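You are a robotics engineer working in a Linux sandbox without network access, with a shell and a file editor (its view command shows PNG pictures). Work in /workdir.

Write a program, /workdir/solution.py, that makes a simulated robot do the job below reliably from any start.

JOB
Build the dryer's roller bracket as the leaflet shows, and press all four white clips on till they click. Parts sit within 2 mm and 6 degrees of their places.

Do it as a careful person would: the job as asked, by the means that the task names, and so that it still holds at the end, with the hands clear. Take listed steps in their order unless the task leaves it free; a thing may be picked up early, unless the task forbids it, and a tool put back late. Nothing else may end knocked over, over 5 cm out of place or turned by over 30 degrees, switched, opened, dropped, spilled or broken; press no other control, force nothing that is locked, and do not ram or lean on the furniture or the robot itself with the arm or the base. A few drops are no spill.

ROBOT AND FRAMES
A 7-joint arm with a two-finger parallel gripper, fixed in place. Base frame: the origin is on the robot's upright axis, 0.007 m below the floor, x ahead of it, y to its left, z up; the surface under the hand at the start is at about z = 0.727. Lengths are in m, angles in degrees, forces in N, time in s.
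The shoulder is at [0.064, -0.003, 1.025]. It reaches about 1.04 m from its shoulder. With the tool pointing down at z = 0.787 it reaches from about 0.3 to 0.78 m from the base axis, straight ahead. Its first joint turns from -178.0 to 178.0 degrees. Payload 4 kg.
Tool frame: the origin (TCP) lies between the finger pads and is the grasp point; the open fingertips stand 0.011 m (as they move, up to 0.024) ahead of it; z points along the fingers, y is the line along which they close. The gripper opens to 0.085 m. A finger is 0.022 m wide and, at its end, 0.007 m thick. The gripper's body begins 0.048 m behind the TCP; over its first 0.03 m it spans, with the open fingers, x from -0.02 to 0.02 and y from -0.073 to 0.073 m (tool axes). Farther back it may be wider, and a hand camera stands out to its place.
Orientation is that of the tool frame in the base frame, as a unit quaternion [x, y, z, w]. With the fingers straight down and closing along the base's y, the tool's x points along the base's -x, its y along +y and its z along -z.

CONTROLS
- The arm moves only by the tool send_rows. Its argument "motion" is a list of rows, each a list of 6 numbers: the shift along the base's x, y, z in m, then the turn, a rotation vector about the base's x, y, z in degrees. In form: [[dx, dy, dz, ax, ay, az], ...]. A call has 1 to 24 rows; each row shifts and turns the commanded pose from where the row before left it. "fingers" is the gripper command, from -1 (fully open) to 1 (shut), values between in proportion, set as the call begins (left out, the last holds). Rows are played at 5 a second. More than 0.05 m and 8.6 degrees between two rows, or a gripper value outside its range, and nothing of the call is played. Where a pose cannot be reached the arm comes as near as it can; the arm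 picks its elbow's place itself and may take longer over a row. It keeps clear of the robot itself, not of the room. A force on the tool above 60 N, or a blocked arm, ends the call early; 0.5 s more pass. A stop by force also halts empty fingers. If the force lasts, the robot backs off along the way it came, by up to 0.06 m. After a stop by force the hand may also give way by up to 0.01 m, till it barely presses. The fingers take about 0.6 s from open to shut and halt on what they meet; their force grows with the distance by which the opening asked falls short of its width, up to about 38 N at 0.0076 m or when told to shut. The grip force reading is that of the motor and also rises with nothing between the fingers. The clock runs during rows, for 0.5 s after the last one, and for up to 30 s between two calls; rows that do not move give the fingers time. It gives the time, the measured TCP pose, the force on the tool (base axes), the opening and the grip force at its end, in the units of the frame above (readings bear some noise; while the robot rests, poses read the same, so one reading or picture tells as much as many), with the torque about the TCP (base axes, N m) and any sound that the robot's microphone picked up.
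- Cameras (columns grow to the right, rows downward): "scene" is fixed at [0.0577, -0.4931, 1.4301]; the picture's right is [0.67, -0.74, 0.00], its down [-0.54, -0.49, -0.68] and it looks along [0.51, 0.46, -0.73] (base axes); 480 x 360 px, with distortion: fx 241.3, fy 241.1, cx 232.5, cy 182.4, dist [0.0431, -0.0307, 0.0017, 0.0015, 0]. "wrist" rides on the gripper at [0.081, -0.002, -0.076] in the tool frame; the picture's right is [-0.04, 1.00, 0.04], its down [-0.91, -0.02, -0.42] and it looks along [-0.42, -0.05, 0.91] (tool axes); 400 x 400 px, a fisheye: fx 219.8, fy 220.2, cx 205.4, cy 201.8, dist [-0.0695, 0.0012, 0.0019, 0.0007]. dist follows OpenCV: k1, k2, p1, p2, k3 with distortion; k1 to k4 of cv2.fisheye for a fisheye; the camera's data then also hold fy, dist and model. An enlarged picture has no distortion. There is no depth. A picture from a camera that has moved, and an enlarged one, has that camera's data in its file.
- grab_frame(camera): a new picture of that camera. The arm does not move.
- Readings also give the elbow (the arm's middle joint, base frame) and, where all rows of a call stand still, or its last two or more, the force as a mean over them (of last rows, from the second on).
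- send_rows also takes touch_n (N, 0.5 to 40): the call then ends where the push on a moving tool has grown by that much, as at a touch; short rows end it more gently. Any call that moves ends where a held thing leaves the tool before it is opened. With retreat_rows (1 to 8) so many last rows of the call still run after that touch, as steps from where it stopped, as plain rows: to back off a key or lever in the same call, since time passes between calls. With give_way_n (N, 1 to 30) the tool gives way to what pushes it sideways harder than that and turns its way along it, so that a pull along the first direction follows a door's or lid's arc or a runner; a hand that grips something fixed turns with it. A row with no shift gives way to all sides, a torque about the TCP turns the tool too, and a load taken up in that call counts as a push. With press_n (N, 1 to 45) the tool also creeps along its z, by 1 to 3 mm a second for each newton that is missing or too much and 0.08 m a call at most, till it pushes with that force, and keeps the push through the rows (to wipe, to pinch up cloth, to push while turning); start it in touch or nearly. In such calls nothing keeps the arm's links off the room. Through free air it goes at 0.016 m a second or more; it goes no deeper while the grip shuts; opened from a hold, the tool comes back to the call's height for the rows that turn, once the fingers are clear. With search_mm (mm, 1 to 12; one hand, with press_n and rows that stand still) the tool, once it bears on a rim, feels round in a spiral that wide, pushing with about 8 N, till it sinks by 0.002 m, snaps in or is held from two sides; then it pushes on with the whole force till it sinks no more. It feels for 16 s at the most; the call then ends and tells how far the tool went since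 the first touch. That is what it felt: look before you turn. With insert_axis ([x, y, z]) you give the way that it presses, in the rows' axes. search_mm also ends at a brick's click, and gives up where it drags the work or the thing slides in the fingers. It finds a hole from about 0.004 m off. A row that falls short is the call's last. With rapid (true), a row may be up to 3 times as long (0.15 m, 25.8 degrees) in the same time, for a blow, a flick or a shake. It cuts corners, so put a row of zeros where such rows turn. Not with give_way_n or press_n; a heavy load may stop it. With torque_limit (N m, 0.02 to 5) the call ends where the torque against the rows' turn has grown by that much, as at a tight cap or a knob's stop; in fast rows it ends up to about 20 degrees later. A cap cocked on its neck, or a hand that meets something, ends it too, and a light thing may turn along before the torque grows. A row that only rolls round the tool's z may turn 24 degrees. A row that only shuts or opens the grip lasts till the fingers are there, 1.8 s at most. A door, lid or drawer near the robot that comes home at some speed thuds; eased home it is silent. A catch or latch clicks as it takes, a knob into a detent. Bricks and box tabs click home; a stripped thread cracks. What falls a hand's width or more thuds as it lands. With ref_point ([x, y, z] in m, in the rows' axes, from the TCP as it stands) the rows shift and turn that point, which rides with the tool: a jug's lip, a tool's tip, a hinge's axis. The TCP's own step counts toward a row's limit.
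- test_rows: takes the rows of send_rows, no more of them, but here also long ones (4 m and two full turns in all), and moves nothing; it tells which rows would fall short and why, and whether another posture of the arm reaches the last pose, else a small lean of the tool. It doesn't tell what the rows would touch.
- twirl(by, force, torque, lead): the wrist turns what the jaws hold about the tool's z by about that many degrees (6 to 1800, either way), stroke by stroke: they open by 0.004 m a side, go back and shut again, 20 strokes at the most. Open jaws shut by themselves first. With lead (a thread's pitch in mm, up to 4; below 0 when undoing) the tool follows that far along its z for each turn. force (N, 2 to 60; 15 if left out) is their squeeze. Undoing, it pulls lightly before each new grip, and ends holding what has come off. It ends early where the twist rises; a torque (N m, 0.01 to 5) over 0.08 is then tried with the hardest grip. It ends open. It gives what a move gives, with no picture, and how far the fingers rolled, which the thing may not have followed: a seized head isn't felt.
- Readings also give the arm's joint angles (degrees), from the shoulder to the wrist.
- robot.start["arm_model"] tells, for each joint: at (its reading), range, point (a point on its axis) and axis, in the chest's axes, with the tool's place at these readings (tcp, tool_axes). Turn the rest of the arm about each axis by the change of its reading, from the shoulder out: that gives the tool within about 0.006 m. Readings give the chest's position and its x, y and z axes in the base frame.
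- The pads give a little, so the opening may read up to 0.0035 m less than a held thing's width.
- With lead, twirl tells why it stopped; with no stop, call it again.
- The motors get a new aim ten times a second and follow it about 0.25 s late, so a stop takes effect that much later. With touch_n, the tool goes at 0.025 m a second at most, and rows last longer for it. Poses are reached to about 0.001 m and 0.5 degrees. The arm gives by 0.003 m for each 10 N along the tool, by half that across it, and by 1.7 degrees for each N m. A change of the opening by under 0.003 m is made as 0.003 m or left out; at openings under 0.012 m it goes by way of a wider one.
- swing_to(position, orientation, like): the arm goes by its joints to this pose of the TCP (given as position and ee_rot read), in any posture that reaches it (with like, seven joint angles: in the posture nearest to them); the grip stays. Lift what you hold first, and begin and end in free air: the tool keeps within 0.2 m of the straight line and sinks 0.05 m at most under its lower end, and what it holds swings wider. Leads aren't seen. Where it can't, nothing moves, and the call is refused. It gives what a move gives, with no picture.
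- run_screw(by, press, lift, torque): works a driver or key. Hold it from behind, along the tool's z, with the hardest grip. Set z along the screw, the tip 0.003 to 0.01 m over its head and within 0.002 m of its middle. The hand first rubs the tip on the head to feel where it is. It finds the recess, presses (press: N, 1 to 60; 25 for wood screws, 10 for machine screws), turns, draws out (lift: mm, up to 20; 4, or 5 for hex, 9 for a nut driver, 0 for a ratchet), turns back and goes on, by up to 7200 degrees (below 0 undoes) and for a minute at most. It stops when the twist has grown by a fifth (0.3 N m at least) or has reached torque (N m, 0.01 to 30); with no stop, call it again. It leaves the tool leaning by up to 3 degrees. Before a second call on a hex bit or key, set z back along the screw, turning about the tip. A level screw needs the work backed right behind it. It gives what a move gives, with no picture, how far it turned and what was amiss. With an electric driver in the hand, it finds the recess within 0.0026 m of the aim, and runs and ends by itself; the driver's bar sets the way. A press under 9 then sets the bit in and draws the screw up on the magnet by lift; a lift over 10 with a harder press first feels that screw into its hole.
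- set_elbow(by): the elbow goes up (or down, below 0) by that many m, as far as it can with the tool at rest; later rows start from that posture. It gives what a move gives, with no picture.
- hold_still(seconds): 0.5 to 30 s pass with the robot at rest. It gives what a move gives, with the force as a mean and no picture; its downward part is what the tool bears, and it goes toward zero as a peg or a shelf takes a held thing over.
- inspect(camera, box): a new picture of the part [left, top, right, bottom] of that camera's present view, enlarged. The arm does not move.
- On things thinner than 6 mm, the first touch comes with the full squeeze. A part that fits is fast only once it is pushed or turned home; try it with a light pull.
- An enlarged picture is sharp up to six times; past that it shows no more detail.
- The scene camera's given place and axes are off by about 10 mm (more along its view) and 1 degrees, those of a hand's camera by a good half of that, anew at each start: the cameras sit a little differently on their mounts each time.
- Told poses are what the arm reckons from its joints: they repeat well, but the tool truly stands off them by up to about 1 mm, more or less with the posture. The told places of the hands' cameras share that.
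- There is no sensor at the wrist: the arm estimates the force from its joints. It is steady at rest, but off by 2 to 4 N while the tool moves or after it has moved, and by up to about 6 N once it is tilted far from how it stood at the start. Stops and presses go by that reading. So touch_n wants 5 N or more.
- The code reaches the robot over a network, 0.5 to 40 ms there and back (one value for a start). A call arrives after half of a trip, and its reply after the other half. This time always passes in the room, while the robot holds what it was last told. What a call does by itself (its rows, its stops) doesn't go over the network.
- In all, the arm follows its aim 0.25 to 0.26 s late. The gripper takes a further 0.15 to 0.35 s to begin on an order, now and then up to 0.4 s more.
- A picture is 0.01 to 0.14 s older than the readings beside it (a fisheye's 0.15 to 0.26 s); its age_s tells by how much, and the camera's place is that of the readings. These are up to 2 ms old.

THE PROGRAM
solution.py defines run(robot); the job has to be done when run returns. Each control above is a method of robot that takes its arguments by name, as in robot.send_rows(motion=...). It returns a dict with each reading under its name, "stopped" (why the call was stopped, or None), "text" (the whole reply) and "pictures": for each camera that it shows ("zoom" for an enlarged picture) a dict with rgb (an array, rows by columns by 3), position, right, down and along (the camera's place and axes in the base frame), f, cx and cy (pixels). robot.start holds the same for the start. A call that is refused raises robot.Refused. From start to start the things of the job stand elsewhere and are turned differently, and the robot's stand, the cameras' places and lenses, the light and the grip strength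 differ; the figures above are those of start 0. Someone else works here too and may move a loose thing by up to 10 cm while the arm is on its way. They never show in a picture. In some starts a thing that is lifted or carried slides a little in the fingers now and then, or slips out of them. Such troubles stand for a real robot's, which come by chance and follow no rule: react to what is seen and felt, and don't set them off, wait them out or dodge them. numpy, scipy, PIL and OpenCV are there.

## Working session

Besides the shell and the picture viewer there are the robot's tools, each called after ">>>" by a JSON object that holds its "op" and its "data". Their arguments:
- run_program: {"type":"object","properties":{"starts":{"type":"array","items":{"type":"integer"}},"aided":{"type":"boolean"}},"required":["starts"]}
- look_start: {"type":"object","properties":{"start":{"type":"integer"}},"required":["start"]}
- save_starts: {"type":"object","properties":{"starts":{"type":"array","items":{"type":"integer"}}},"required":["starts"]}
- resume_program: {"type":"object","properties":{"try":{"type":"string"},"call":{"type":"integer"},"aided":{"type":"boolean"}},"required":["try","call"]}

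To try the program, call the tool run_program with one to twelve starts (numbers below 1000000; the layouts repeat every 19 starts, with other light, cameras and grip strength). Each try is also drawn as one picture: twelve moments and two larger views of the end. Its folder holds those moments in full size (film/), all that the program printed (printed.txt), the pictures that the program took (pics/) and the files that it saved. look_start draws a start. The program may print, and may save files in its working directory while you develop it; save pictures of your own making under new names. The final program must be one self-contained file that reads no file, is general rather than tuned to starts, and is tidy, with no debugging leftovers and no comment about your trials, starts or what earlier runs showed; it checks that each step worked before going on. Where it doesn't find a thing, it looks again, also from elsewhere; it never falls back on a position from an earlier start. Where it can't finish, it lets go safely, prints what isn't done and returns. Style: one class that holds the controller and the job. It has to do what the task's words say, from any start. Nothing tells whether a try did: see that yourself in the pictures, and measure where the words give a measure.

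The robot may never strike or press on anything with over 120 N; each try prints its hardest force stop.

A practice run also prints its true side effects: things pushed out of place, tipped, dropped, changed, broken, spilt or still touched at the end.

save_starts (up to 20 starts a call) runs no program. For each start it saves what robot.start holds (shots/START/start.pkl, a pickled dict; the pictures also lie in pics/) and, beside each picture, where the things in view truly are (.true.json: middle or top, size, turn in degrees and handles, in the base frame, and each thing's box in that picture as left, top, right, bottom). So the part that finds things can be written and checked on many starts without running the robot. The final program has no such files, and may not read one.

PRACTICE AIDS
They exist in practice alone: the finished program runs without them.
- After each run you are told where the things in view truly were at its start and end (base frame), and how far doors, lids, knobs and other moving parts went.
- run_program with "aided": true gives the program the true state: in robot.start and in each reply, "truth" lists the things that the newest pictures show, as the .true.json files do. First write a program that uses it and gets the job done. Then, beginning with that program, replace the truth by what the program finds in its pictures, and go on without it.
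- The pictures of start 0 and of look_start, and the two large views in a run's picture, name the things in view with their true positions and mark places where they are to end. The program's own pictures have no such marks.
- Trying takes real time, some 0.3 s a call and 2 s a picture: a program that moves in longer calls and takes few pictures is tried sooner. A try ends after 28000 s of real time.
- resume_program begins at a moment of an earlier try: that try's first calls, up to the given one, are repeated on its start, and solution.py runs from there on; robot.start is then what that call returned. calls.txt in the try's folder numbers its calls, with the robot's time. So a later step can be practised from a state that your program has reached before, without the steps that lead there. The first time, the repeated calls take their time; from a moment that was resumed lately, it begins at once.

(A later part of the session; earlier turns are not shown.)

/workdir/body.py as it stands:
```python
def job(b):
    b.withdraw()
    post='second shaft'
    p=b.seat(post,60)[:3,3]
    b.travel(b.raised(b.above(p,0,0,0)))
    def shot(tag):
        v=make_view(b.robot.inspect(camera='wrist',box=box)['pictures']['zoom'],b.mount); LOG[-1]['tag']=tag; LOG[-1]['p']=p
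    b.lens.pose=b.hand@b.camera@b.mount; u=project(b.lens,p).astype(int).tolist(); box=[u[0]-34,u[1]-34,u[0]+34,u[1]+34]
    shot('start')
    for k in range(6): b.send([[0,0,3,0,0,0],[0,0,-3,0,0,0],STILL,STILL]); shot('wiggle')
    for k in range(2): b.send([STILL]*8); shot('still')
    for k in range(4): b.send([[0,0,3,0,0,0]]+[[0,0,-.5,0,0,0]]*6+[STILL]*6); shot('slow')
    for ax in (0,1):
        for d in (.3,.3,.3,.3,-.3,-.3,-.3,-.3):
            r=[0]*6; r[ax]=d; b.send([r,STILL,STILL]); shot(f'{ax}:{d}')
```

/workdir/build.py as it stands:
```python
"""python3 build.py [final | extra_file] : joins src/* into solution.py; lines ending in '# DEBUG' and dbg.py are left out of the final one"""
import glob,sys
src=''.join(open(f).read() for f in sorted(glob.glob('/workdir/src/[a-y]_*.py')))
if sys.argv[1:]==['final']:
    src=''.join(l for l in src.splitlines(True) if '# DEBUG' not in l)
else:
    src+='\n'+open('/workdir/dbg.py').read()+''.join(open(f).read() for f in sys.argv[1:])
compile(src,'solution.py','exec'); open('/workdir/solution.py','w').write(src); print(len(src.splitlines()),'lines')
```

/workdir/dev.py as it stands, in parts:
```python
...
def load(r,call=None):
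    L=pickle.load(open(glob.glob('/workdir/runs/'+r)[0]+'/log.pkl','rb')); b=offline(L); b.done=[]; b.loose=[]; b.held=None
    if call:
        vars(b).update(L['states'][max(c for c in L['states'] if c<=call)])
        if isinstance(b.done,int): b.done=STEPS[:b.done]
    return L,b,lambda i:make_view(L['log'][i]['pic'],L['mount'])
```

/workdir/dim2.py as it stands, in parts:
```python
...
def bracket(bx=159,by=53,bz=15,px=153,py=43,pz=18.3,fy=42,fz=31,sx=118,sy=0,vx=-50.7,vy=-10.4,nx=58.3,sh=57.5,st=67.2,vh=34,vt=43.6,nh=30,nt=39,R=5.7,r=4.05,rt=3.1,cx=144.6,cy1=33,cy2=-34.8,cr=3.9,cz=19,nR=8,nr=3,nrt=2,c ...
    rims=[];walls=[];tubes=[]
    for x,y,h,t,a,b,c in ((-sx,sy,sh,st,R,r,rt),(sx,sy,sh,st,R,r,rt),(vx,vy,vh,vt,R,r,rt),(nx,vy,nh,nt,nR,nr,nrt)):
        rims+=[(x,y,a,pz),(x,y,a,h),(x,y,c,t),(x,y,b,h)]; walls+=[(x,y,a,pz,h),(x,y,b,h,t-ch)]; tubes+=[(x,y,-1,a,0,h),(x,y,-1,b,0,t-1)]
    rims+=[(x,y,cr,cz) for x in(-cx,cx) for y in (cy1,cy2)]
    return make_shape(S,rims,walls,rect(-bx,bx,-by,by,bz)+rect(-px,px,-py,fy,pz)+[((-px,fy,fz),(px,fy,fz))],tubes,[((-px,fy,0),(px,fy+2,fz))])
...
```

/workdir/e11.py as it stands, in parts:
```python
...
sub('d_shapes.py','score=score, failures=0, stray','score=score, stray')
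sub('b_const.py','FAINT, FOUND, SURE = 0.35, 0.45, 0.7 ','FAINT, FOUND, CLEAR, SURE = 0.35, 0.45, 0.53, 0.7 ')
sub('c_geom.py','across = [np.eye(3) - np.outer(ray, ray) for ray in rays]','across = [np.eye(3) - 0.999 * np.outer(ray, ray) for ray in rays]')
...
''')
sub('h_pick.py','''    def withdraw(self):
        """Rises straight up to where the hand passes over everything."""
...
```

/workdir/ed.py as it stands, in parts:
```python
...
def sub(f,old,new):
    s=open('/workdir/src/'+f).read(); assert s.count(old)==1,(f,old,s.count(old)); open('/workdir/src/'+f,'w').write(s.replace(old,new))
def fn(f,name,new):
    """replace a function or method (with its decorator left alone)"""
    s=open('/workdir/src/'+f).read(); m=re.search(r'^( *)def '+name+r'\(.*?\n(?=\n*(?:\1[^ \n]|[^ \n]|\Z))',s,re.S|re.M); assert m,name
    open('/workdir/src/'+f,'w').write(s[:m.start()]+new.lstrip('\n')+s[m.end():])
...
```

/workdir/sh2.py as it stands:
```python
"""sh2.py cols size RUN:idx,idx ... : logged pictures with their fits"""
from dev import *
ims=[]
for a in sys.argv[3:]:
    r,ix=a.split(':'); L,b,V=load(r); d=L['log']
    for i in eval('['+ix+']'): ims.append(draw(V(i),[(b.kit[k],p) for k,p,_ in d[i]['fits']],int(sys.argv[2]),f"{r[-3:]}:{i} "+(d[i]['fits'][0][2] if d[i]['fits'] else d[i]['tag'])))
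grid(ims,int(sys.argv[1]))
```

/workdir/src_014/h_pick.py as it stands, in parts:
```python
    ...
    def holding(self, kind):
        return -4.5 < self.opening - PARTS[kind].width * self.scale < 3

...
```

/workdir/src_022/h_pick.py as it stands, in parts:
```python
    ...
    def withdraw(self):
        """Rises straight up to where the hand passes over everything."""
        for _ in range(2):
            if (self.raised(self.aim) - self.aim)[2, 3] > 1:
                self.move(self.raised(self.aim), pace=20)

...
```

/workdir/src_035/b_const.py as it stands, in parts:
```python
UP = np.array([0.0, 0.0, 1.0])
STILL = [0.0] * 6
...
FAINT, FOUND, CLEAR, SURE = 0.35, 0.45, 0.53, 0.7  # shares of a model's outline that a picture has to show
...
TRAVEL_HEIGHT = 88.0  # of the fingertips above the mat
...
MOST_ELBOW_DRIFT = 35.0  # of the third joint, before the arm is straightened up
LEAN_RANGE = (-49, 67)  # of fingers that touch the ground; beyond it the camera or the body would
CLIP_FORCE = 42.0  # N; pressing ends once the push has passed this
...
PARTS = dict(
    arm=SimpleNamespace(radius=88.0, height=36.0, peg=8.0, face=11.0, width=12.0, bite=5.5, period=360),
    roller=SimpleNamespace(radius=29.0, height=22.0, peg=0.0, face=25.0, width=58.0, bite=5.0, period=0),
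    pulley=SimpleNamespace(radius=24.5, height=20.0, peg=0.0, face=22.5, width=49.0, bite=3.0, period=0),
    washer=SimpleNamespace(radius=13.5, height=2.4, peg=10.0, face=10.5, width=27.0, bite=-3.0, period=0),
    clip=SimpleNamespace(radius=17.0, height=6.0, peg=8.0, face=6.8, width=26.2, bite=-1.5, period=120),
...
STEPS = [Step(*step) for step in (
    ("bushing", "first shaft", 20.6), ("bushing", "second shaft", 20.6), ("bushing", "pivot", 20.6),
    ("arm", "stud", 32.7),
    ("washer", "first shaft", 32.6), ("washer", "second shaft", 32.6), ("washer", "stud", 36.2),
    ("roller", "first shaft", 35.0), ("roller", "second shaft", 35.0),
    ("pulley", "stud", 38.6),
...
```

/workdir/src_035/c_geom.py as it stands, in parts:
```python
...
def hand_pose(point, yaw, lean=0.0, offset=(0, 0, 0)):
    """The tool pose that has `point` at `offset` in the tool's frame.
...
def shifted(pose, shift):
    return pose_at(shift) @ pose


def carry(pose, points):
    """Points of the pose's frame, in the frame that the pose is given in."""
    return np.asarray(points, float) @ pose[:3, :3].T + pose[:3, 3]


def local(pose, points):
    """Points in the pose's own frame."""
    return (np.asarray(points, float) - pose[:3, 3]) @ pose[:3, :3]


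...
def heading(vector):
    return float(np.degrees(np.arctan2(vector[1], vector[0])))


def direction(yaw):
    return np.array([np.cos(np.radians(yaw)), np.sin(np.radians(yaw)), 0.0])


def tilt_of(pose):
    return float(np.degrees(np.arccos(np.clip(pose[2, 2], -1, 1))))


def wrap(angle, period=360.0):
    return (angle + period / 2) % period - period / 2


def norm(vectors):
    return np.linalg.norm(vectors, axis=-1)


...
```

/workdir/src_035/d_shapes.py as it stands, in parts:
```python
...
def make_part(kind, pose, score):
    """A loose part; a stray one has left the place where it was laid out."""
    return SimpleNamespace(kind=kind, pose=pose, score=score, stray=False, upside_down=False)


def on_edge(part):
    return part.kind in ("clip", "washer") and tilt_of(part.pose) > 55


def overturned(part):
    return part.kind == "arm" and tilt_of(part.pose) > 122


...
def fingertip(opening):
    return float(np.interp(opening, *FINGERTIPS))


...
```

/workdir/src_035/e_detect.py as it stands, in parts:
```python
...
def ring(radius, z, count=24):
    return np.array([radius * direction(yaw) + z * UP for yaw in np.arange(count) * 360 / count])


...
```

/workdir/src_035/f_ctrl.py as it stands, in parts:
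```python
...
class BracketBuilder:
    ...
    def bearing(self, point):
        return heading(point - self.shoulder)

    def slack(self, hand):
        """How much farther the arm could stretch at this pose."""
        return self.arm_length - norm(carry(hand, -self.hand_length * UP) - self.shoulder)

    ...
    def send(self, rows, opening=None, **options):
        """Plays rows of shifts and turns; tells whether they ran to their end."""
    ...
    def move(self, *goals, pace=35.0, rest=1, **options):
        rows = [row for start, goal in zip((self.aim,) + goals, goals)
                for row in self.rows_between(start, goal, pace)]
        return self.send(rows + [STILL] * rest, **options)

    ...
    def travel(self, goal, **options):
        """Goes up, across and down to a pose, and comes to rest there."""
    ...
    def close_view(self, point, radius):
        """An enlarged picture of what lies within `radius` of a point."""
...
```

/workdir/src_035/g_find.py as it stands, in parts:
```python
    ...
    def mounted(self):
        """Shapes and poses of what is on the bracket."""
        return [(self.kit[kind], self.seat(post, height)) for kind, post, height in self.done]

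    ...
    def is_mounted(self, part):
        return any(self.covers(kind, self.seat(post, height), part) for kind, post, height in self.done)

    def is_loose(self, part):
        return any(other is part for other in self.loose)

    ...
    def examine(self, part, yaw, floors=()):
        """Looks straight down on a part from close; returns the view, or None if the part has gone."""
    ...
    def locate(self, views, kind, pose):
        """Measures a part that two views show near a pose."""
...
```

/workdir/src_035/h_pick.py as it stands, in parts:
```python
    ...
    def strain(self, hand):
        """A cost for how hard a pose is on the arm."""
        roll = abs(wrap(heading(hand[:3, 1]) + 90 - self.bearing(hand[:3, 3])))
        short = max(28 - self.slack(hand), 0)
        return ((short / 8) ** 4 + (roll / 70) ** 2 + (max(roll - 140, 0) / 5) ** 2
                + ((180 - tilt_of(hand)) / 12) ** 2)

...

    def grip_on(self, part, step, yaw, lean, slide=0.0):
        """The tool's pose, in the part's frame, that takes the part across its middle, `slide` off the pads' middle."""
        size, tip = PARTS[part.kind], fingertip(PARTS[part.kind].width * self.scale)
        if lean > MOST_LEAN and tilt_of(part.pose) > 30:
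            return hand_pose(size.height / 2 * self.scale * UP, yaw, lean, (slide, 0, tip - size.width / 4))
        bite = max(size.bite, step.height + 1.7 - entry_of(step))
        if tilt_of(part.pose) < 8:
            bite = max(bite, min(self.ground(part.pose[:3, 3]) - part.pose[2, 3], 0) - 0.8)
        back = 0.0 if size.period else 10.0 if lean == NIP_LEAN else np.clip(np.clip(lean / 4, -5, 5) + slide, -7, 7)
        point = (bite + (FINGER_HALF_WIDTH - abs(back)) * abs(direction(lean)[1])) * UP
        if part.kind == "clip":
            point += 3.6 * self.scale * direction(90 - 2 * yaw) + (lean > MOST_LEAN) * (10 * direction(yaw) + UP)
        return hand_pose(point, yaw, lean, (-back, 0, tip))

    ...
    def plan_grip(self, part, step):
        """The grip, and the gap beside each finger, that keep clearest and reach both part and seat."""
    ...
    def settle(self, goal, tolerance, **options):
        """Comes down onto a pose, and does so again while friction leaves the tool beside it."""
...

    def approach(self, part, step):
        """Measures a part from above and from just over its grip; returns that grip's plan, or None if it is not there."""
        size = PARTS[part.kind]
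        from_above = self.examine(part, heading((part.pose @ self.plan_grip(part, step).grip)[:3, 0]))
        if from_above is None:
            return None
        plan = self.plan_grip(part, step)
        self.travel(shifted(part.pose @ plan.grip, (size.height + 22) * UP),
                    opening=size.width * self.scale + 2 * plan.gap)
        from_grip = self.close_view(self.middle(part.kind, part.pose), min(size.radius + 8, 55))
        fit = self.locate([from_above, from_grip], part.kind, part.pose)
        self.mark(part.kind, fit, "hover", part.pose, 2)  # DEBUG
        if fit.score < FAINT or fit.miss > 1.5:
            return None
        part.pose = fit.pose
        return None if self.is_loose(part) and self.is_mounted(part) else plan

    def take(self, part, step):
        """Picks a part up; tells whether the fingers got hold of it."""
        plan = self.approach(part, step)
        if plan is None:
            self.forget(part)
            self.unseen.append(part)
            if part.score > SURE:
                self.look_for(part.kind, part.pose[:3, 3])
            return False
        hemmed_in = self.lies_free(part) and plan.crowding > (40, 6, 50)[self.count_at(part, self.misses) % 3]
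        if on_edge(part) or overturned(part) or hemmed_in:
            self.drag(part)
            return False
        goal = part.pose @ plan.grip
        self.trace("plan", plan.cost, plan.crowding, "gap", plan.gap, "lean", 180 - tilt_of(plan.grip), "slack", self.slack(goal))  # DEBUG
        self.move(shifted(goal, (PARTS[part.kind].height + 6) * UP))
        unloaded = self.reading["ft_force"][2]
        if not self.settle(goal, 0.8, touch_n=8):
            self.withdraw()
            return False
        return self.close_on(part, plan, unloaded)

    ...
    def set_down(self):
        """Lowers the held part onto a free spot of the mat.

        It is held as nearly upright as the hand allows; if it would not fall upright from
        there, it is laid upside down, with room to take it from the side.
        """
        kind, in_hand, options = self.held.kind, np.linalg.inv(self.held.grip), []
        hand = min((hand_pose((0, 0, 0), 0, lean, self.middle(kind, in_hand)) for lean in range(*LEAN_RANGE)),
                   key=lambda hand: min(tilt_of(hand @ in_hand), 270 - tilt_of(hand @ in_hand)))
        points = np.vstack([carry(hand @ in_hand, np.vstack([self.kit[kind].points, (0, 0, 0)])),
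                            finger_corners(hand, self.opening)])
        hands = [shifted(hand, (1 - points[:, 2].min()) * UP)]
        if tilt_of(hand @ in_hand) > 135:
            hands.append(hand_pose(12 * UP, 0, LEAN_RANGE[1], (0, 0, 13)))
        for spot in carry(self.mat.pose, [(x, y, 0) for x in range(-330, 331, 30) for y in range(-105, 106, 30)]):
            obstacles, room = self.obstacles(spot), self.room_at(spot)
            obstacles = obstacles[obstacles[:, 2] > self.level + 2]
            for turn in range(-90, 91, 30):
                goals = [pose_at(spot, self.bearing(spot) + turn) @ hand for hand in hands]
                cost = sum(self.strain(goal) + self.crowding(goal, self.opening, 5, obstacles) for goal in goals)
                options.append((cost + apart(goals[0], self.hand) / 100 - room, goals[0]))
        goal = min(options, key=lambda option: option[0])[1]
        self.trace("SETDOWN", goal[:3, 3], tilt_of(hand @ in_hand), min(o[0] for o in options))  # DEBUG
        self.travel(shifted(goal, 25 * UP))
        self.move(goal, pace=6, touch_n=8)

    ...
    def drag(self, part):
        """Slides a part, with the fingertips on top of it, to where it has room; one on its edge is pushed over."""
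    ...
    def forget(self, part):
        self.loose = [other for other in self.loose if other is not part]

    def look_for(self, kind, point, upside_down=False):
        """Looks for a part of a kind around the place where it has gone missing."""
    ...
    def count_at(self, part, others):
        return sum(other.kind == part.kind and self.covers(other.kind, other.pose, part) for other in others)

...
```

```bash
cd /workdir && cat src/d_shapes.py; sed -n 1,110p src/c_geom.py
```

```text
# ---------------------------------------------------------------- the kit

def rectangle(half_length, near, far, z):
    corners = [(-half_length, near, z), (half_length, near, z), (half_length, far, z), (-half_length, far, z)]
    return [(corners[k - 1], corners[k]) for k in range(4)]


def upright(x, y, radius, bottom, top):
    return (x, y, bottom), (x, y, top), radius


def stepped_post(x, y, foot, shoulder, radius=5.95, tip=4.15):
    top = shoulder + TIP_LENGTH
    return dict(rims=[(x, y, radius, foot), (x, y, radius, shoulder), (x, y, tip, shoulder), (x, y, tip - 1, top)],
                walls=[upright(x, y, radius, foot, shoulder), upright(x, y, tip, shoulder, top - 1.8)],
                tubes=[(x, y, -1, radius, 0, shoulder), (x, y, -1, tip, 0, top - 1)])


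def clip_drawing():
    """A hub in a triangle of rods, with a knob at each corner."""
    knobs = [14.1 * direction(90 + 120 * k) + 3 * UP for k in range(3)]
    rods = [np.linspace(knobs[k - 1], knobs[k], 9)[1:-1] for k in range(3)]
    return dict(rims=[(x, y, 2.8, z) for x, y, _ in knobs for z in (0, 6)]
                + [(0, 0, 8.4, 0.4), (0, 0, 8.4, 5.6), (0, 0, 4.3, 5.3)],
                walls=[(rod[0], rod[-1], 2.2) for rod in rods] + [upright(x, y, 2.8, 0, 6) for x, y, _ in knobs],
                tubes=[(0, 0, 4.3, 8.4, 0.7, 5.3)] + [(x, y, -1, 2.8, 0, 6) for x, y, _ in knobs]
                + [(x, y, -1, 2.2, 1.4, 4.6) for x, y, _ in np.vstack(rods)])


def joined(*pieces):
    return {key: [item for piece in pieces for item in piece.get(key, ())]
            for key in ("rims", "walls", "lines", "tubes", "blocks")}


@cache
def make_kit(scale):
    """The edge models of the bracket and its parts, each standing on z = 0."""
    posts = {name: stepped_post(**vars(post)) for name, post in POSTS.items()}
    drawings = dict(
        posts,
        bracket=joined(
            *(post for name, post in posts.items() if name != "stud"),
            dict(rims=[(x, y, 3.9, 22) for x in (-149, 149) for y in (-36, 33)],
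                 lines=rectangle(164.85, -54.8, 54.8, 16.9) + rectangle(157.8, -44.7, 43.2, 20.6)
                 + [((-157.8, 43.2, 35), (157.8, 43.2, 35))],
                 blocks=[((-158, 43.2, 0), (158, 45.5, 35))])),
        arm=joined(
            stepped_post(0, 0, 3.5, 26.8),
            dict(rims=[(-72, 0, 6.5, 3.5), (42, 0, 4, 3.5)],
                 lines=list(np.array(rectangle(70, -14, 14, 3.5)) - (17, 0, 0)),
                 blocks=[((-64, -12, 3), (36, 12, 3.5))])),
        bushing=dict(rims=[(0, 0, 10.45, 11.7), (0, 0, 7.1, 12), (0, 0, 10.45, 0.3)],
                     walls=[upright(0, 0, 10.45, 0, 12)], tubes=[(0, 0, 6.3, 10.45, 0.3, 11.7)]),
        washer=dict(rims=[(0, 0, 13.5, 2), (0, 0, 6.4, 1.9), (0, 0, 13.5, 0.3)],
                    tubes=[(0, 0, 6.4, 13.6, 0.2, 2.1)]),
        roller=dict(rims=[(0, 0, 28.9, 20.5), (0, 0, 20.9, 22), (0, 0, 11, 22), (0, 0, 6.3, 21.3), (0, 0, 28.9, 1.4)],
                    walls=[upright(0, 0, 28.9, 1.4, 20.5)], tubes=[(0, 0, 6.3, 28.9, 1.4, 20.5)]),
        pulley=dict(rims=[(0, 0, 24.5, 19.7), (0, 0, 6.3, 19.5), (0, 0, 24.65, 1.3)],
                    walls=[upright(0, 0, 21.3, 2, 18)], tubes=[(0, 0, 6.3, 21.3, 0, 19), (0, 0, 7, 24.5, 18, 19.7)]),
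        clip=clip_drawing())
    return {kind: make_shape(scale, **drawing) for kind, drawing in drawings.items()}


def over_arm(offsets):
    """Whether points, given in x and y from the arm's stud, lie over its plate."""
    return np.all(np.abs(offsets + (17, 0)) < (70, 14), axis=-1)


def make_part(kind, pose, score):
    """A loose part; a stray one has left the place where it was laid out."""
    return SimpleNamespace(kind=kind, pose=pose, score=score, stray=False, upside_down=False)


def on_edge(part):
    return part.kind in ("clip", "washer") and tilt_of(part.pose) > 55


def overturned(part):
    return part.kind == "arm" and tilt_of(part.pose) > 122


def freedom(kind, across, along, tilt):
    """The doubt about a part's pose; a round part's turn about its axis is left alone."""
    return across, across, along, tilt, tilt, 6 * bool(PARTS[kind].period)


@cache
def stances(kind, scale, tipped):
    """The ways in which a part may lie on the plane z = 0."""
    size = PARTS[kind]
    if not tipped:
        return [pose_at(yaw=yaw) for yaw in range(0, size.period or 1, 2 if kind == "arm" else 10)]
    if kind == "arm":
        turns = [(way, tilt, 0) for tilt in (-155, -125, -110, -92, -45, 45, 92, 110, 125, 155)
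                 for way in range(0, 360, 3)]
    elif kind == "clip":
        turns = [(way, tilt, yaw) for tilt in (25, 45, 65, 90) for way in range(0, 360, 30 if tilt < 60 else 15)
                 for yaw in range(0, 120, 30 if tilt < 60 else 120)]
    else:
        turns = [(way, tilt, 0) for tilt in (15, 30, 45, 65, 90) for way in range(0, 360, 45 if tilt < 40 else 12)]
    poses = [pose_at(yaw=way) @ pose_at(yaw=yaw, turn=(tilt, 0, 0)) for way, tilt, yaw in turns]
    points = make_kit(scale)[kind].points
    return [shifted(pose, -np.r_[pose[:2, 2] * size.height / 2 * scale, (points @ pose[2, :3]).min()])
            for pose in poses]


def posts_of(step):
    """The posts that pass through a step's part."""
    return ("stop pin", "pivot") if step.kind == "arm" else (step.post,)


def top_of(step):
    return POSTS[posts_of(step)[-1]].shoulder + TIP_LENGTH


def entry_of(step):
    """The height from which on a post guides the step's part."""
    return top_of(step) - TIP_LENGTH * (step.kind != "clip")


def finger_corners(hand, opening):
    return carry(hand, [(x, y, fingertip(opening)) for x in (-FINGER_HALF_WIDTH, FINGER_HALF_WIDTH)
                        for y in (-opening / 2 - 7, opening / 2 + 7)])


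def fingertip(opening):
    return float(np.interp(opening, *FINGERTIPS))


def hand_boxes(width, gap):
    """Corner pairs of the room that the hand takes while it closes by `gap` a side onto a width."""
    tip, inner, outer = fingertip(width), width / 2, width / 2 + gap
    half = np.array([[(-11, inner, -99), (11, outer + 8, tip)], [(-11, inner, -99), (11, outer + 15, tip - 18)],
                     [(-20, inner, -99), (20, outer + 32, tip - 38)], [(-20, -1, -99), (20, 73, -48)],
                     [(-50, -1, -250), (50, 55, -84)]])
    return np.vstack([half, np.sort(half * (1, -1, 1), axis=1)])

# ---------------------------------------------------------------- geometry

def pose_at(point=(0, 0, 0), yaw=0.0, turn=(0, 0, 0)):
    """A pose at a point: yawed about z, then turned by a rotation vector."""
    pose = np.eye(4)
    pose[:3, :3] = (Rotation.from_rotvec(np.array(turn, float), degrees=True)
                    * Rotation.from_euler("z", yaw, degrees=True)).as_matrix()
    pose[:3, 3] = point
    return pose


def hand_pose(point, yaw, lean=0.0, offset=(0, 0, 0)):
    """The tool pose that has `point` at `offset` in the tool's frame.

    The camera is on the side that `yaw` points to; the fingers lean toward that side.
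    """
    return (pose_at(point, yaw) @ pose_at(turn=(180, 0, 0)) @ pose_at(turn=(0, lean, 0))
            @ pose_at(-np.asarray(offset, float)))


def shifted(pose, shift):
    return pose_at(shift) @ pose


def carry(pose, points):
    """Points of the pose's frame, in the frame that the pose is given in."""
    return np.asarray(points, float) @ pose[:3, :3].T + pose[:3, 3]


def local(pose, points):
    """Points in the pose's own frame."""
    return (np.asarray(points, float) - pose[:3, 3]) @ pose[:3, :3]


def turn_between(start, end):
    return Rotation.from_matrix(end[:3, :3] @ start[:3, :3].T).as_rotvec(degrees=True)


def heading(vector):
    return float(np.degrees(np.arctan2(vector[1], vector[0])))


def direction(yaw):
    return np.array([np.cos(np.radians(yaw)), np.sin(np.radians(yaw)), 0.0])


def tilt_of(pose):
    return float(np.degrees(np.arccos(np.clip(pose[2, 2], -1, 1))))


def wrap(angle, period=360.0):
    return (angle + period / 2) % period - period / 2


def norm(vectors):
    return np.linalg.norm(vectors, axis=-1)


def unit(vectors):
    return vectors / np.maximum(norm(vectors), 1e-9)[..., None]


def apart(first, second):
    """The level distance between two poses."""
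    return float(norm(first[:2, 3] - second[:2, 3]))


# ---------------------------------------------------------------- pictures

def make_view(picture, mount):
    """A picture with its camera; `mount` corrects the camera's told pose."""
    told = pose_at(np.asarray(picture["position"]) * 1000)
    axes = np.column_stack([picture["right"], picture["down"], picture["along"]])
    told[:3, :3] = Rotation.from_matrix(axes).as_matrix()
    fisheye = np.asarray(picture["dist"]) if picture.get("model") == "fisheye" else None
    return SimpleNamespace(
        rgb=np.asarray(picture["rgb"], np.uint8), told=told, pose=told @ mount, fisheye=fisheye,
        focal=np.array([picture["f"], picture.get("fy", picture["f"])]),
        centre=np.array([picture["cx"], picture["cy"]]), screens=[])


def project(view, points):
    seen = local(view.pose, points)
    flat = seen[..., :2] / np.maximum(seen[..., 2:], 1e-3)
    if view.fisheye is not None:
        angle = np.arctan(norm(flat))
        bent = angle * np.polyval(np.r_[view.fisheye[::-1], 1], angle ** 2)
        flat = unit(flat) * bent[..., None]
    return flat * view.focal + view.centre


def sample(image, pixels):
    pixels = np.clip(pixels, -1e4, 1e4).astype(np.float32)
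    return cv2.remap(image, pixels[..., 0], pixels[..., 1], cv2.INTER_LINEAR,
                     borderMode=cv2.BORDER_REPLICATE)


def in_picture(view, pixels, margin=1):
    size = np.array(view.rgb.shape[1::-1])
    return np.all((pixels >= margin) & (pixels <= size - 1 - margin), axis=-1)


def make_plan(view, pose, half, pitch):
    """The picture laid on the xy plane of a pose, with `pitch` mm to a pixel."""
    steps = np.arange(-int(half / pitch), int(half / pitch) + 1) * pitch
    xs, ys = np.meshgrid(steps, steps)
    points = carry(pose, np.dstack([xs, ys, np.zeros_like(xs)]))
    pixels = project(view, points)
    shrink = pitch * view.focal[0] / abs(pose[2, 3] - view.pose[2, 3])
```

```bash
cd /workdir && cat res.py; echo ---; cat j.py; echo ---; cat dev.py; grep -n 'def ring' -A4 src/*.py; grep -E '^\[(5[89]|6|7)[0-9]+ ' runs/037_start205/log.txt | grep -E '^\[[0-9]{3} ' | grep -v -e turned -e press | cut -c1-120 | head -90
```

```text
"""res.py RUN CALL [body.py]: builds a solution that resumes with the state of the last checkpoint at or before CALL"""
import sys,pickle,glob,base64,zlib,os
S=pickle.load(open(glob.glob('runs/'+sys.argv[1])[0]+'/log.pkl','rb'))['states']
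k=max(c for c in S if c<=int(sys.argv[2])); print('checkpoints',list(S),'using',k)
body=open(sys.argv[3]).read() if len(sys.argv)>3 else 'def job(b):\n    b.assemble()\n'
open('x_res.py','w').write(f'''
import base64, zlib
STATE = {base64.b64encode(zlib.compress(pickle.dumps(S[k])))!r}
{body}
def _build(b):
    vars(b).update(pickle.loads(zlib.decompress(base64.b64decode(STATE)))); b.kit = make_kit(b.scale); b.done = STEPS[:b.done]; job(b)
def _init(b, robot): b.robot = robot; b.clicks = 0; b.held = None; b.misses = []; b.note(robot.start)
BracketBuilder.build = _build; BracketBuilder.__init__ = _init
''')
os.system('python3 build.py x_res.py')
---
def job(b):
    b.aim = b.hand; b.done = STEPS[:14]; step = STEPS[14]
    fake = make_part('clip', b.seat(step.post, step.height), .99); b.loose = [fake]; take = b.take
    def t(part, step):
        if part is fake: b.forget(fake); return False
        return take(part, step)
    b.take = t
    b.assemble()
---
import pickle,glob,sys,os,time,json
import numpy as np,cv2
np.set_printoptions(precision=2,suppress=True,linewidth=200)
exec(compile(''.join(open(f).read() for f in sorted(glob.glob('/workdir/src/[a-y]_*.py'))),'/workdir/solution.py','exec'))
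def draw(view,items,sz=600,text=''):
    k=sz/view.rgb.shape[1]; im=cv2.resize(view.rgb[...,::-1],(sz,sz),interpolation=cv2.INTER_CUBIC).copy()
    for shape,pose in items:
        p,_=outline(view,shape,pose)
        for u in project(view,carry(pose,p)): cv2.circle(im,tuple(np.round(((u+.5)*k-.5)*16).astype(int).tolist()),14,(255,0,255),-1,cv2.LINE_AA,4)
    cv2.putText(im,text,(4,14),0,.5,(0,0,0),3); cv2.putText(im,text,(4,14),0,.5,(255,255,255),1)
    return im
def grid(ims,cols,out='/workdir/v/m.png'):
    ims=list(ims)
    while len(ims)%cols: ims.append(ims[0]*0)
    cv2.imwrite(out,np.vstack([np.hstack(ims[i:i+cols]) for i in range(0,len(ims),cols)]))
def offline(L):
    b=BracketBuilder.__new__(BracketBuilder); b.scale=L['scale']; b.kit=make_kit(b.scale); b.mat=L['mat']; b.mount=L['mount']; b.bracket=L.get('bracket'); b.trace=lambda *a:print(*a); b.mark=lambda *a:None
    return b
def load(r,call=None):
    L=pickle.load(open(glob.glob('/workdir/runs/'+r)[0]+'/log.pkl','rb')); b=offline(L); b.done=[]; b.loose=[]; b.held=None
    if call:
        vars(b).update(L['states'][max(c for c in L['states'] if c<=call)])
        if isinstance(b.done,int): b.done=STEPS[:b.done]
    return L,b,lambda i:make_view(L['log'][i]['pic'],L['mount'])
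src/e_detect.py:42:def ring(radius, z, count=24):
src/e_detect.py-43-    return np.array([radius * direction(yaw) + z * UP for yaw in np.arange(count) * 360 / count])
src/e_detect.py-44-
src/e_detect.py-45-
src/e_detect.py-46-def shows(view, point, radius):
[580 1101s p158] seated clip 0.78 [ 0.13 -0.03  0.16] miss 0.05
[580 1101s p158] checkpoint 580
[580 1101s p158] ===== ('clip', 'pivot', 36.9)
[582 1105s p159] examine clip 0.77 [ 490.54 -294.27  742.57] tilt 0.68
[584 1108s p160] hover clip 0.76 [-0.05 -0.1   0.83] miss 0.30
[584 1108s p160] plan 0.15 0.0 gap 8 lean 0.0 slack 212.16
[587 1112s p160] closed -0.04 32.6 [-0.09  0.16 -0.11] [0.4, 0.6, 1.6]
[592 1120s p160] TESTDROP clip 2 [613.1 127.8 847. ]
[595 1125s p161] found clip 0.65 [557.61  49.69 734.75] tilt 0.82
[595 1125s p161] candidates 0.65
[595 1125s p161] ===== ('clip', 'pivot', 36.9)
[597 1157s p162] examine clip 0.75 [557.18  50.05 734.65] tilt 0.65
[599 1162s p163] hover clip 0.11 [-0.05 -0.01  0.14] miss 0.06
[601 1166s p164] found clip 0.66 [514.59  42.46 734.44] tilt 0.52
[601 1166s p164] candidates 0.66 0.51
[601 1166s p164] ===== ('clip', 'pivot', 36.9)
[603 1198s p165] examine clip 0.73 [514.08  42.93 734.83] tilt 0.73
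[605 1201s p166] hover clip 0.73 [-0.08 -0.19  0.77] miss 0.38
[605 1201s p166] plan 0.58 0.0 gap 8 lean 0.0 slack 274.44
[608 1206s p166] closed -0.04 34.5 [-0.14  0.25  0.1 ] [0.6, 0.8, 0.6]
[613 1212s p166] TESTDROP clip 0 [516.9  41.  817. ]
[617 1218s p167] found clip 0.66 [514.91  39.38 734.45] tilt 0.22
[617 1218s p167] candidates 0.66
[617 1218s p167] ===== ('clip', 'pivot', 36.9)
[619 1251s p168] examine clip 0.74 [514.13  39.63 734.67] tilt 0.56
[621 1254s p169] hover clip 0.74 [-0.07 -0.2   0.72] miss 0.42
[621 1254s p169] plan 0.64 0.0 gap 8 lean 0.0 slack 274.56
[624 1258s p169] closed -0.04 34.1 [-0.17  0.3   0.5 ] [0.6, 0.8, 2.8]
[630 1267s p171] post pivot 0.87 [ 0.36 -0.12  0.59] miss 0.13
[632 1269s p172] held clip 0.28 [ 0.66  0.19 -0.01] [-0.   0.   1.5]
[632 1269s p172] free clip 0.76 [0.2  0.22 2.63] [ 0.2 -2.4  2.3]
[632 1269s p172] SLID clip 0.76 [0.2  0.22 2.63] [ 0.2 -2.4  2.3]
[635 1277s p172] feel 1.0 [-0.84  0.33  0.05] [-0.5, 3.7, 2.4]
[636 1278s p172] lowered True [-0.84  0.43  0.94] [0.5, 2.6, 2.7]
[642 1285s p174] seated clip 0.85 [-0.32  0.31  0.05] miss 0.11
[644 1288s p175] examine clip 0.74 [639.19  64.81 771.83] tilt 1.11
[644 1288s p175] HUNG clip 0.74 [-0.1   0.43 -0.39] [  1.   -0.8 115.8]
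[644 1288s p175] ===== ('clip', 'pivot', 36.9)
[646 1291s p176] examine clip 0.78 [639.2   64.64 772.02] tilt 1.07
[648 1293s p177] hover clip 0.76 [ 0.07 -0.05  0.68] miss 0.02
[648 1293s p177] plan 0.3 0.0 gap 8 lean 0.0 slack 148.7
[651 1298s p177] closed 0.16 33.8 [-0.01  0.02  0.1 ] [-0.3, 1.8, 1.9]
[657 1304s p179] post pivot 0.89 [-0.2   0.11 -0.17] miss 0.22
[659 1307s p180] held clip 0.72 [ 0.06 -0.28 -0.  ] [ 0.  -0.   0.1]
[659 1307s p180] free clip 0.74 [-0.79 -0.12 -0.97] [-0.6  0.3  0. ]
[662 1314s p180] feel 1.0 [ 0.34 -0.    0.52] [1.9, 0.8, 1.4]
[663 1315s p180] lowered True [ 0.34 -0.1   0.34] [1.5, 0.5, 1.6]
[669 1322s p182] seated clip 0.86 [-0.05 -0.12  0.23] miss 0.06
[689 1347s p184] seated clip 0.83 [ 0.09 -0.09  0.39] miss 0.13
[709 1373s p186] seated clip 0.82 [ 0.44 -0.15  0.36] miss 0.03
[711 1375s p187] examine clip 0.75 [639.81  64.8  771.75] tilt 0.32
[711 1375s p187] HUNG clip 0.75 [ 0.66  0.17 -0.3 ] [  0.4  -0.1 119.9]
[711 1375s p187] ===== ('clip', 'pivot', 36.9)
[713 1378s p188] examine clip 0.77 [639.76  64.87 771.98] tilt 0.67
[715 1380s p189] hover clip 0.77 [ 0.01 -0.26  0.48] miss 0.51
[715 1380s p189] plan 0.25 0.0 gap 8 lean 0.0 slack 148.07
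[718 1385s p189] closed -0.04 35.4 [-0.    0.01  0.44] [0.2, 1.1, 2.9]
[720 1387s p189] SETDOWN [549.47 -85.52 759.89] 179.84 -27.11
[726 1407s p190] found clip 0.68 [551.28 -82.25 734.31] tilt 0.42
[726 1407s p190] candidates 0.68
[726 1407s p190] ===== ('clip', 'pivot', 36.9)
[728 1435s p191] examine clip 0.75 [550.96 -82.3  734.58] tilt 0.65
[732 1439s p192] hover clip 0.31 [ 0.02 -0.35 -0.65] miss 0.62
[734 1443s p193] found clip 0.66 [551.39 -81.9  734.64] tilt 0.16
[734 1443s p193] candidates 0.66
[734 1443s p193] ===== ('clip', 'pivot', 36.9)
[736 1476s p194] examine clip NONE
[736 1476s p194] ===== ('clip', 'pivot', 36.9)
[738 1483s p195] examine clip 0.76 [551.07 -82.04 735.03] tilt 0.53
[740 1486s p196] hover clip 0.76 [-0.02 -0.11  0.51] miss 0.14
[740 1486s p196] plan 0.13 0.0 gap 8 lean 0.0 slack 235.55
[744 1491s p196] closed -0.04 35.6 [-0.08  0.14  0.55] [-0.3, 0.2, 0.3]
[750 1498s p198] post pivot 0.87 [0.65 0.6  0.02] miss 0.24
[752 1501s p199] held clip 0.72 [-0.69 -0.03  0.  ] [ 0.   0.  -0.5]
[752 1501s p199] free clip 0.69 [-1.14 -0.   -0.47] [-0.7  0.4 -0.2]
[755 1508s p199] feel 1.0 [-0.71  0.09  1.15] [-1.3, 1.3, 2.4]
[756 1510s p199] lowered True [-1.11  0.09  0.03] [-0.4, 1.0, 1.5]
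[762 1516s p201] seated clip 0.85 [ 0.34 -0.01  0.33] miss 0.06
[782 1542s p203] seated clip 0.83 [0.02 0.13 0.36] miss 0.24
```

```bash
cd /workdir && python3 sh2.py 3 380 037_start205:191,192,163 && grep -E '^(729|730|731|598) ' runs/037_start205/moves.txt | cut -c1-220; grep -B3 -A6 DRAG runs/037_start205/log.txt | cut -c1-120
```

```text
598 travel<approach<take 10 [ 57.99  53.94 -60.23] {'fingers': 0.25322299418225125} [557.8  44.  787.6] F [-0.8, 1.7, 1.5] op 32.1 0.1 [-16  44 -24 102  18  30  32] 
729 travel<approach<take 16 [ 68.42 -21.5  -65.25] {'fingers': 0.017928876535192484} [517.5 -77.5 844.8] F [-0.2, 2.4, 0.0] op 41.6 0.1 [-14  34  -5 145  -2 -45   4] ['out of reach, approached as far as the arm can: row 
730 travel<approach<take 10 [ 21.06  -6.56 -62.74] {'fingers': 0.017928876535192484} [518.3 -77.9 844.7] F [0.5, 2.0, 0.4] op 41.6 0.0 [-21  36 -13 145  -6 -46  10] ['out of reach, approached as far as the arm can: row 1
731 travel<approach<take 10 [ 20.26  -6.16 -62.64] {'fingers': 0.017928876535192484} [518.7 -78.3 845.1] F [-0.2, 1.7, 0.6] op 41.6 0.1 [-27  38 -22 145 -12 -49  17] ['out of reach, approached as far as the arm can: row 
[317 564s p93] ===== ('pulley', 'stud', 38.6)
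[319 567s p94] examine pulley 0.73 [441.97 -83.17 719.55] tilt 4.25
[321 578s p95] hover pulley 0.62 [-1.52  0.59  2.86] miss 0.22
[321 578s p95] DRAG pulley [440.66 -82.19 741.76] [-0.87  0.5   0.  ]
[327 588s p96] found pulley 0.92 [421.65 -70.4  719.93] tilt 0.51
[327 588s p96] candidates 0.92
[327 588s p96] ===== ('pulley', 'stud', 38.6)
[329 604s p97] examine pulley 0.73 [420.81 -70.21 721.33] tilt 1.17
[331 607s p98] hover pulley 0.58 [ 0.36 -0.38  1.33] miss 0.30
[331 607s p98] plan 0.01 0.0 gap 8 lean 0.0 slack 366.07
```

View /workdir/v/m.png

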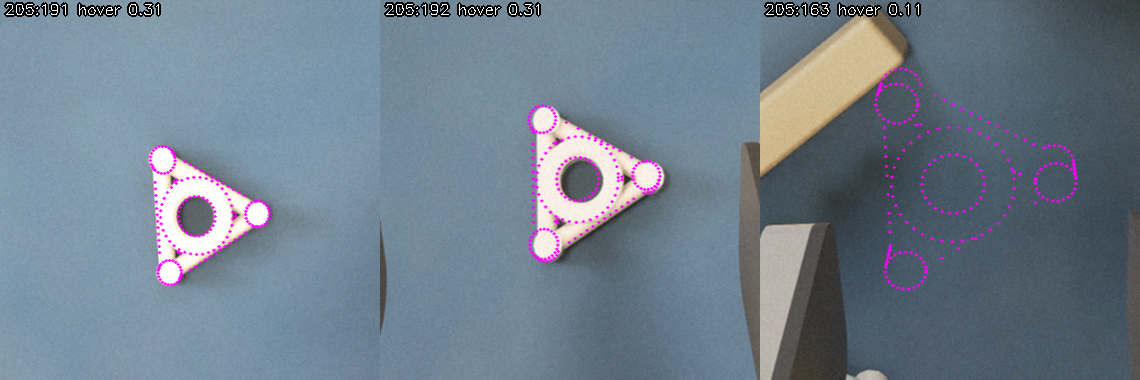

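```bash
cd /workdir && cp -r src src_037 && grep -h ' plan ' runs/03[0-7]_*/log.txt | awk '{print $NF}' | sort -n | tail -4 && cat > e13.py <<'EOF'
from ed import *
sub('h_pick.py','''        short = max(28 - self.slack(hand), 0)
''','''        short = max(SLACK_RANGE[0] - self.slack(hand), self.slack(hand) - SLACK_RANGE[1], 0)
''')
sub('b_const.py','''LEAN_RANGE =''','''SLACK_RANGE = (28.0, 455.0)  # of the arm's reach; beyond it the elbow is nearly straight or nearly at its stop
LEAN_RANGE =''')
sub('h_pick.py','''    def grip_on(self''','''    def hover(self, goal, lift, width, gap=0.0):
        """Goes to `lift` above a pose, or as much higher as keeps the hand off what stands there."""
        obstacles = self.obstacles(goal[:3, 3])
        while lift < TRAVEL_HEIGHT and self.crowding(shifted(goal, lift * UP), width, gap, obstacles) > 8:
            lift += 3
        self.travel(shifted(goal, lift * UP), opening=None if self.holding() else width + 2 * gap)

    def grip_on(self''')
fn('h_pick.py','approach','''
    def approach(self, part, step):
        """Measures a part from above and from over its grip; returns the grip's plan, or None if it is not there."""
        size = PARTS[part.kind]
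        from_above = self.examine(part, heading((part.pose @ self.plan_grip(part, step).grip)[:3, 0]))
        if from_above is None:
            return None
        for _ in range(2):
            plan, expected = self.plan_grip(part, step), part.pose
            self.hover(part.pose @ plan.grip, size.height + 22, size.width * self.scale, plan.gap)
            from_grip = self.close_view(self.middle(part.kind, part.pose), min(size.radius + 8, 55))
            from_grip.screens += self.mounted() * self.is_loose(part)
            fit = self.locate([from_above, from_grip], part.kind, part.pose)
            self.mark(part.kind, fit, "hover", part.pose, 2)  # DEBUG
            if fit.score < FAINT or fit.miss > 1.5:
                return None
            part.pose = fit.pose
            if plan.crowding < 6 or norm((part.pose - expected)[:3, 3]) < 1.5:
                break
        return None if self.is_loose(part) and self.is_mounted(part) else plan
''')
sub('h_pick.py','''                self.look_for(part.kind, part.pose[:3, 3])
''','''                self.look_for(part.kind, part.pose[:3, 3], part.upside_down)
''')
sub('h_pick.py','''            self.drag(part)
''','''            self.shove(part)
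''')
sub('h_pick.py','''        self.move(shifted(goal, (PARTS[part.kind].height + 6) * UP))
        unloaded = self.reading["ft_force"][2]
        if not self.settle(goal, 0.8, touch_n=8):
''','''        clear = self.move(shifted(goal, (PARTS[part.kind].height + 6) * UP), touch_n=10)
        unloaded = self.reading["ft_force"][2]
        if not (clear and self.settle(goal, 0.8, touch_n=8)):
''')
sub('h_pick.py','''        self.travel(shifted(goal, 25 * UP))
''','''        self.hover(goal, 25, self.opening)
''')
fn('h_pick.py','drag','''
    def strokes_for(self, part):
        """Where shut fingers may start, how far they then press down, and the stroke that moves a part.

        By turns they bear on top of it and push it from behind; one on its edge or its back is pushed over.
        """
        points, tilt = carry(part.pose, self.kit[part.kind].points), tilt_of(part.pose)
        foot, top = (np.r_[points[:, :2].mean(axis=0), z] for z in (points[:, 2].min(), points[:, 2].max()))
        for way in np.outer((1, -1), direction(heading(part.pose[:3, 2]))) if tilt > 55 else ring(1, 0, 18):
            if on_edge(part):
                yield top - 8.5 * UP - 16 * way, 0, 25 * way
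            elif overturned(part):
                yield top - 8.5 * UP - 28 * way, 0, 55 * way
            elif (self.count_at(part, self.misses) + (20 < tilt < 55)) % 2:
                lane = points[abs((points - foot) @ np.cross(UP, way)) < 14]
                yield foot + 1.5 * UP + (np.min((lane - foot) @ way) - 13) * way, 0, 30 * way
            else:
                for offset in (0, *ring(min(0.6 * PARTS[part.kind].radius, 14), 0, 6)):
                    yield top - 3.5 * UP + offset, 5, 25 * way

    def plan_shove(self, part):
        """The stroke, with the hand's pose at its start, that keeps clearest and gains a part the most room."""
        middle, radius = self.middle(part.kind, part.pose), min(PARTS[part.kind].radius, 30)
        obstacles, options = self.obstacles(middle, part), []
        obstacles = obstacles[obstacles[:, 2] > carry(part.pose, self.kit[part.kind].points)[:, 2].min() + 3]
        for point, press, stroke in self.strokes_for(part):
            rooms = [norm((obstacles - middle - share * stroke)[:, :2]).min(initial=radius + 30)
                     for share in np.linspace(0, 1, 5)]
            gain = rooms[-1] - 4 * max(min(rooms[0], radius) - min(rooms), 0)
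            gain -= sum(12 for miss in self.misses if self.count_at(part, [miss]) and norm(miss.stroke - stroke) < 15)
            near = obstacles[obstacles[:, 2] > point[2] + press / 2]
            for turn, lean in product(range(-90, 91, 30), (0, 20)):
                hand = hand_pose(point, self.bearing(point) + turn, lean, (-11 * bool(lean), 0, fingertip(0)))
                crowding = self.crowding(hand, 0, 0, near) + self.crowding(shifted(hand, stroke / 2), 0, 0, near) / 2
                options.append((self.strain(hand) + crowding - 2 * gain, hand, press, stroke))
        return min(options, key=lambda option: option[0])[1:]

    def shove(self, part):
        """Moves a part with shut fingers to where it can be taken."""
        start, press, part.stroke = self.plan_shove(part)
        self.trace("DRAG", part.kind, (start - part.pose)[:3, 3], press, part.stroke)  # DEBUG
        self.withdraw()
        self.send([STILL] * 3, opening=0)
        self.hover(start, 15, 0)
        self.move(start, pace=6, touch_n=8)
        if (self.hand - start)[2, 3] < 9:
            pressed = shifted(self.hand, -press * UP)
            self.move(pressed, shifted(pressed, part.stroke), pace=5, touch_n=14)
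        self.withdraw()
        self.forget(part)
        self.look_for(part.kind, part.pose[:3, 3], part.upside_down)
''')
sub('d_shapes.py','''    """A loose part; a stray one has left the place where it was laid out."""
    return SimpleNamespace(kind=kind, pose=pose, score=score, stray=False, upside_down=False)''','''    """A loose part; a stray one has left the place where it was laid out, and `stroke` is how it was shoved."""
    return SimpleNamespace(kind=kind, pose=pose, score=score, stray=False, upside_down=False, stroke=np.zeros(3))''')
EOF
python3 e13.py && cat > t4.py <<'EOF'
from dev import *
for r,call,i in (('037_start216',464,132),('037_start18',530,146),('037_start239',397,119),('037_start239',428,127),('037_start239',448,133)):
    L,b,V=load(r,call); k,p,_=L['log'][i]['fits'][0]; part=make_part(k,p,.7); b.loose.append(part); b.misses=[]
    print(r,i,'at',local(b.bracket,p[:3,3])/b.scale,'tilt',round(tilt_of(p)),'axis',b.bracket[:3,:3].T@p[:3,2], 'grip crowding',round(b.plan_grip(part,STEPS[len(b.done)]).crowding))
    for t in range(4):
        t0=time.time(); h,press,s=b.plan_shove(part); m=make_part(k,p,.7); m.stroke=s; b.misses.append(m)
        tip=carry(h,(0,0,24)); ob=b.obstacles(tip,part); ob=ob[ob[:,2]>tip[2]+press/2]
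        print('   tip',local(b.bracket,tip)/b.scale,'yaw',round(wrap(heading(h[:3,0])-heading(b.bracket[:3,0]))),'lean',round(180-tilt_of(h)),press,'stroke',s@b.bracket[:3,:3],'crowd',round(b.crowding(h,0,0,ob)),round(time.time()-t0,1))
EOF
python3 t4.py
```

```text
482.37
501.49
501.54
502.72
037_start216 132 at [ 87.13 -16.75  19.85] tilt 0 axis [0. 0. 1.] grip crowding 146
   tip [ 84.09 -27.09  22.16] yaw 48 lean 0 5 stroke [  1.56 -24.95   0.  ] crowd 14 5.5
   tip [ 88.75 -42.57  21.44] yaw 47 lean 0 0 stroke [-1.88 29.94  0.  ] crowd 0 0.8
   tip [ 84.09 -27.09  22.16] yaw 48 lean 0 5 stroke [  1.56 -24.95   0.  ] crowd 14 5.5
   tip [ 88.75 -42.57  21.44] yaw 47 lean 0 0 stroke [-1.88 29.94  0.  ] crowd 0 0.8
037_start18 146 at [-96.75 -64.35   7.14] tilt 49 axis [-0.37 -0.66  0.66] grip crowding 127
   tip [-106.81  -97.21    5.16] yaw -164 lean 20 0 stroke [-1.55 29.96  0.  ] crowd 0 2.1
   tip [-97.94 -66.48  20.16] yaw 105 lean 0 5 stroke [-15.06 -19.95   0.  ] crowd 0 4.9
   tip [-77.6  -88.33   1.26] yaw 44 lean 0 0 stroke [-20.44  21.96   0.  ] crowd 0 2.1
   tip [-97.94 -66.48  20.16] yaw 105 lean 0 5 stroke [  1.29 -24.97   0.  ] crowd 0 4.9
037_start239 119 at [-68.55  33.38  26.81] tilt 35 axis [ 0.29 -0.49  0.82] grip crowding 53
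   tip [-85.42  28.25  26.59] yaw -52 lean 20 0 stroke [29.43 -5.8   0.  ] crowd 31 0.8
   tip [-60.98  23.58  37.78] yaw -109 lean 0 5 stroke [ -9.02 -23.32   0.  ] crowd 0 3.0
   tip [-38.14  25.98  22.71] yaw -167 lean 0 0 stroke [-29.43   5.8    0.  ] crowd 0 0.8
   tip [-67.59  31.79  37.78] yaw -109 lean 0 5 stroke [ 21.39 -12.93   0.  ] crowd 0 3.0
037_start239 127 at [-73.18  25.56  21.17] tilt 0 axis [0. 0. 1.] grip crowding 115
   tip [-73.18  25.56  23.56] yaw -110 lean 0 5 stroke [24.53 -4.84  0.  ] crowd 0 5.4
   tip [-46.99  20.39  22.72] yaw -77 lean 0 0 stroke [-29.43   5.8    0.  ] crowd 0 0.8
   tip [-73.18  25.56  23.56] yaw -110 lean 0 5 stroke [24.53 -4.84  0.  ] crowd 0 5.3
   tip [-46.99  20.39  22.72] yaw -77 lean 0 0 stroke [-29.43   5.8    0.  ] crowd 0 0.8
037_start239 133 at [-87.62  26.86  20.84] tilt 0 axis [0. 0. 1.] grip crowding 87
   tip [-77.21  28.48  23.22] yaw -170 lean 0 5 stroke [24.53 -4.84  0.  ] crowd 1 5.1
   tip [-64.04  22.21  22.39] yaw -169 lean 0 0 stroke [-29.43   5.8    0.  ] crowd 0 0.7
   tip [-77.21  28.48  23.22] yaw -170 lean 0 5 stroke [24.53 -4.84  0.  ] crowd 1 5.2
   tip [-95.39  49.6   22.39] yaw -142 lean 0 0 stroke [  9.69 -28.39   0.  ] crowd 56 0.8
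```

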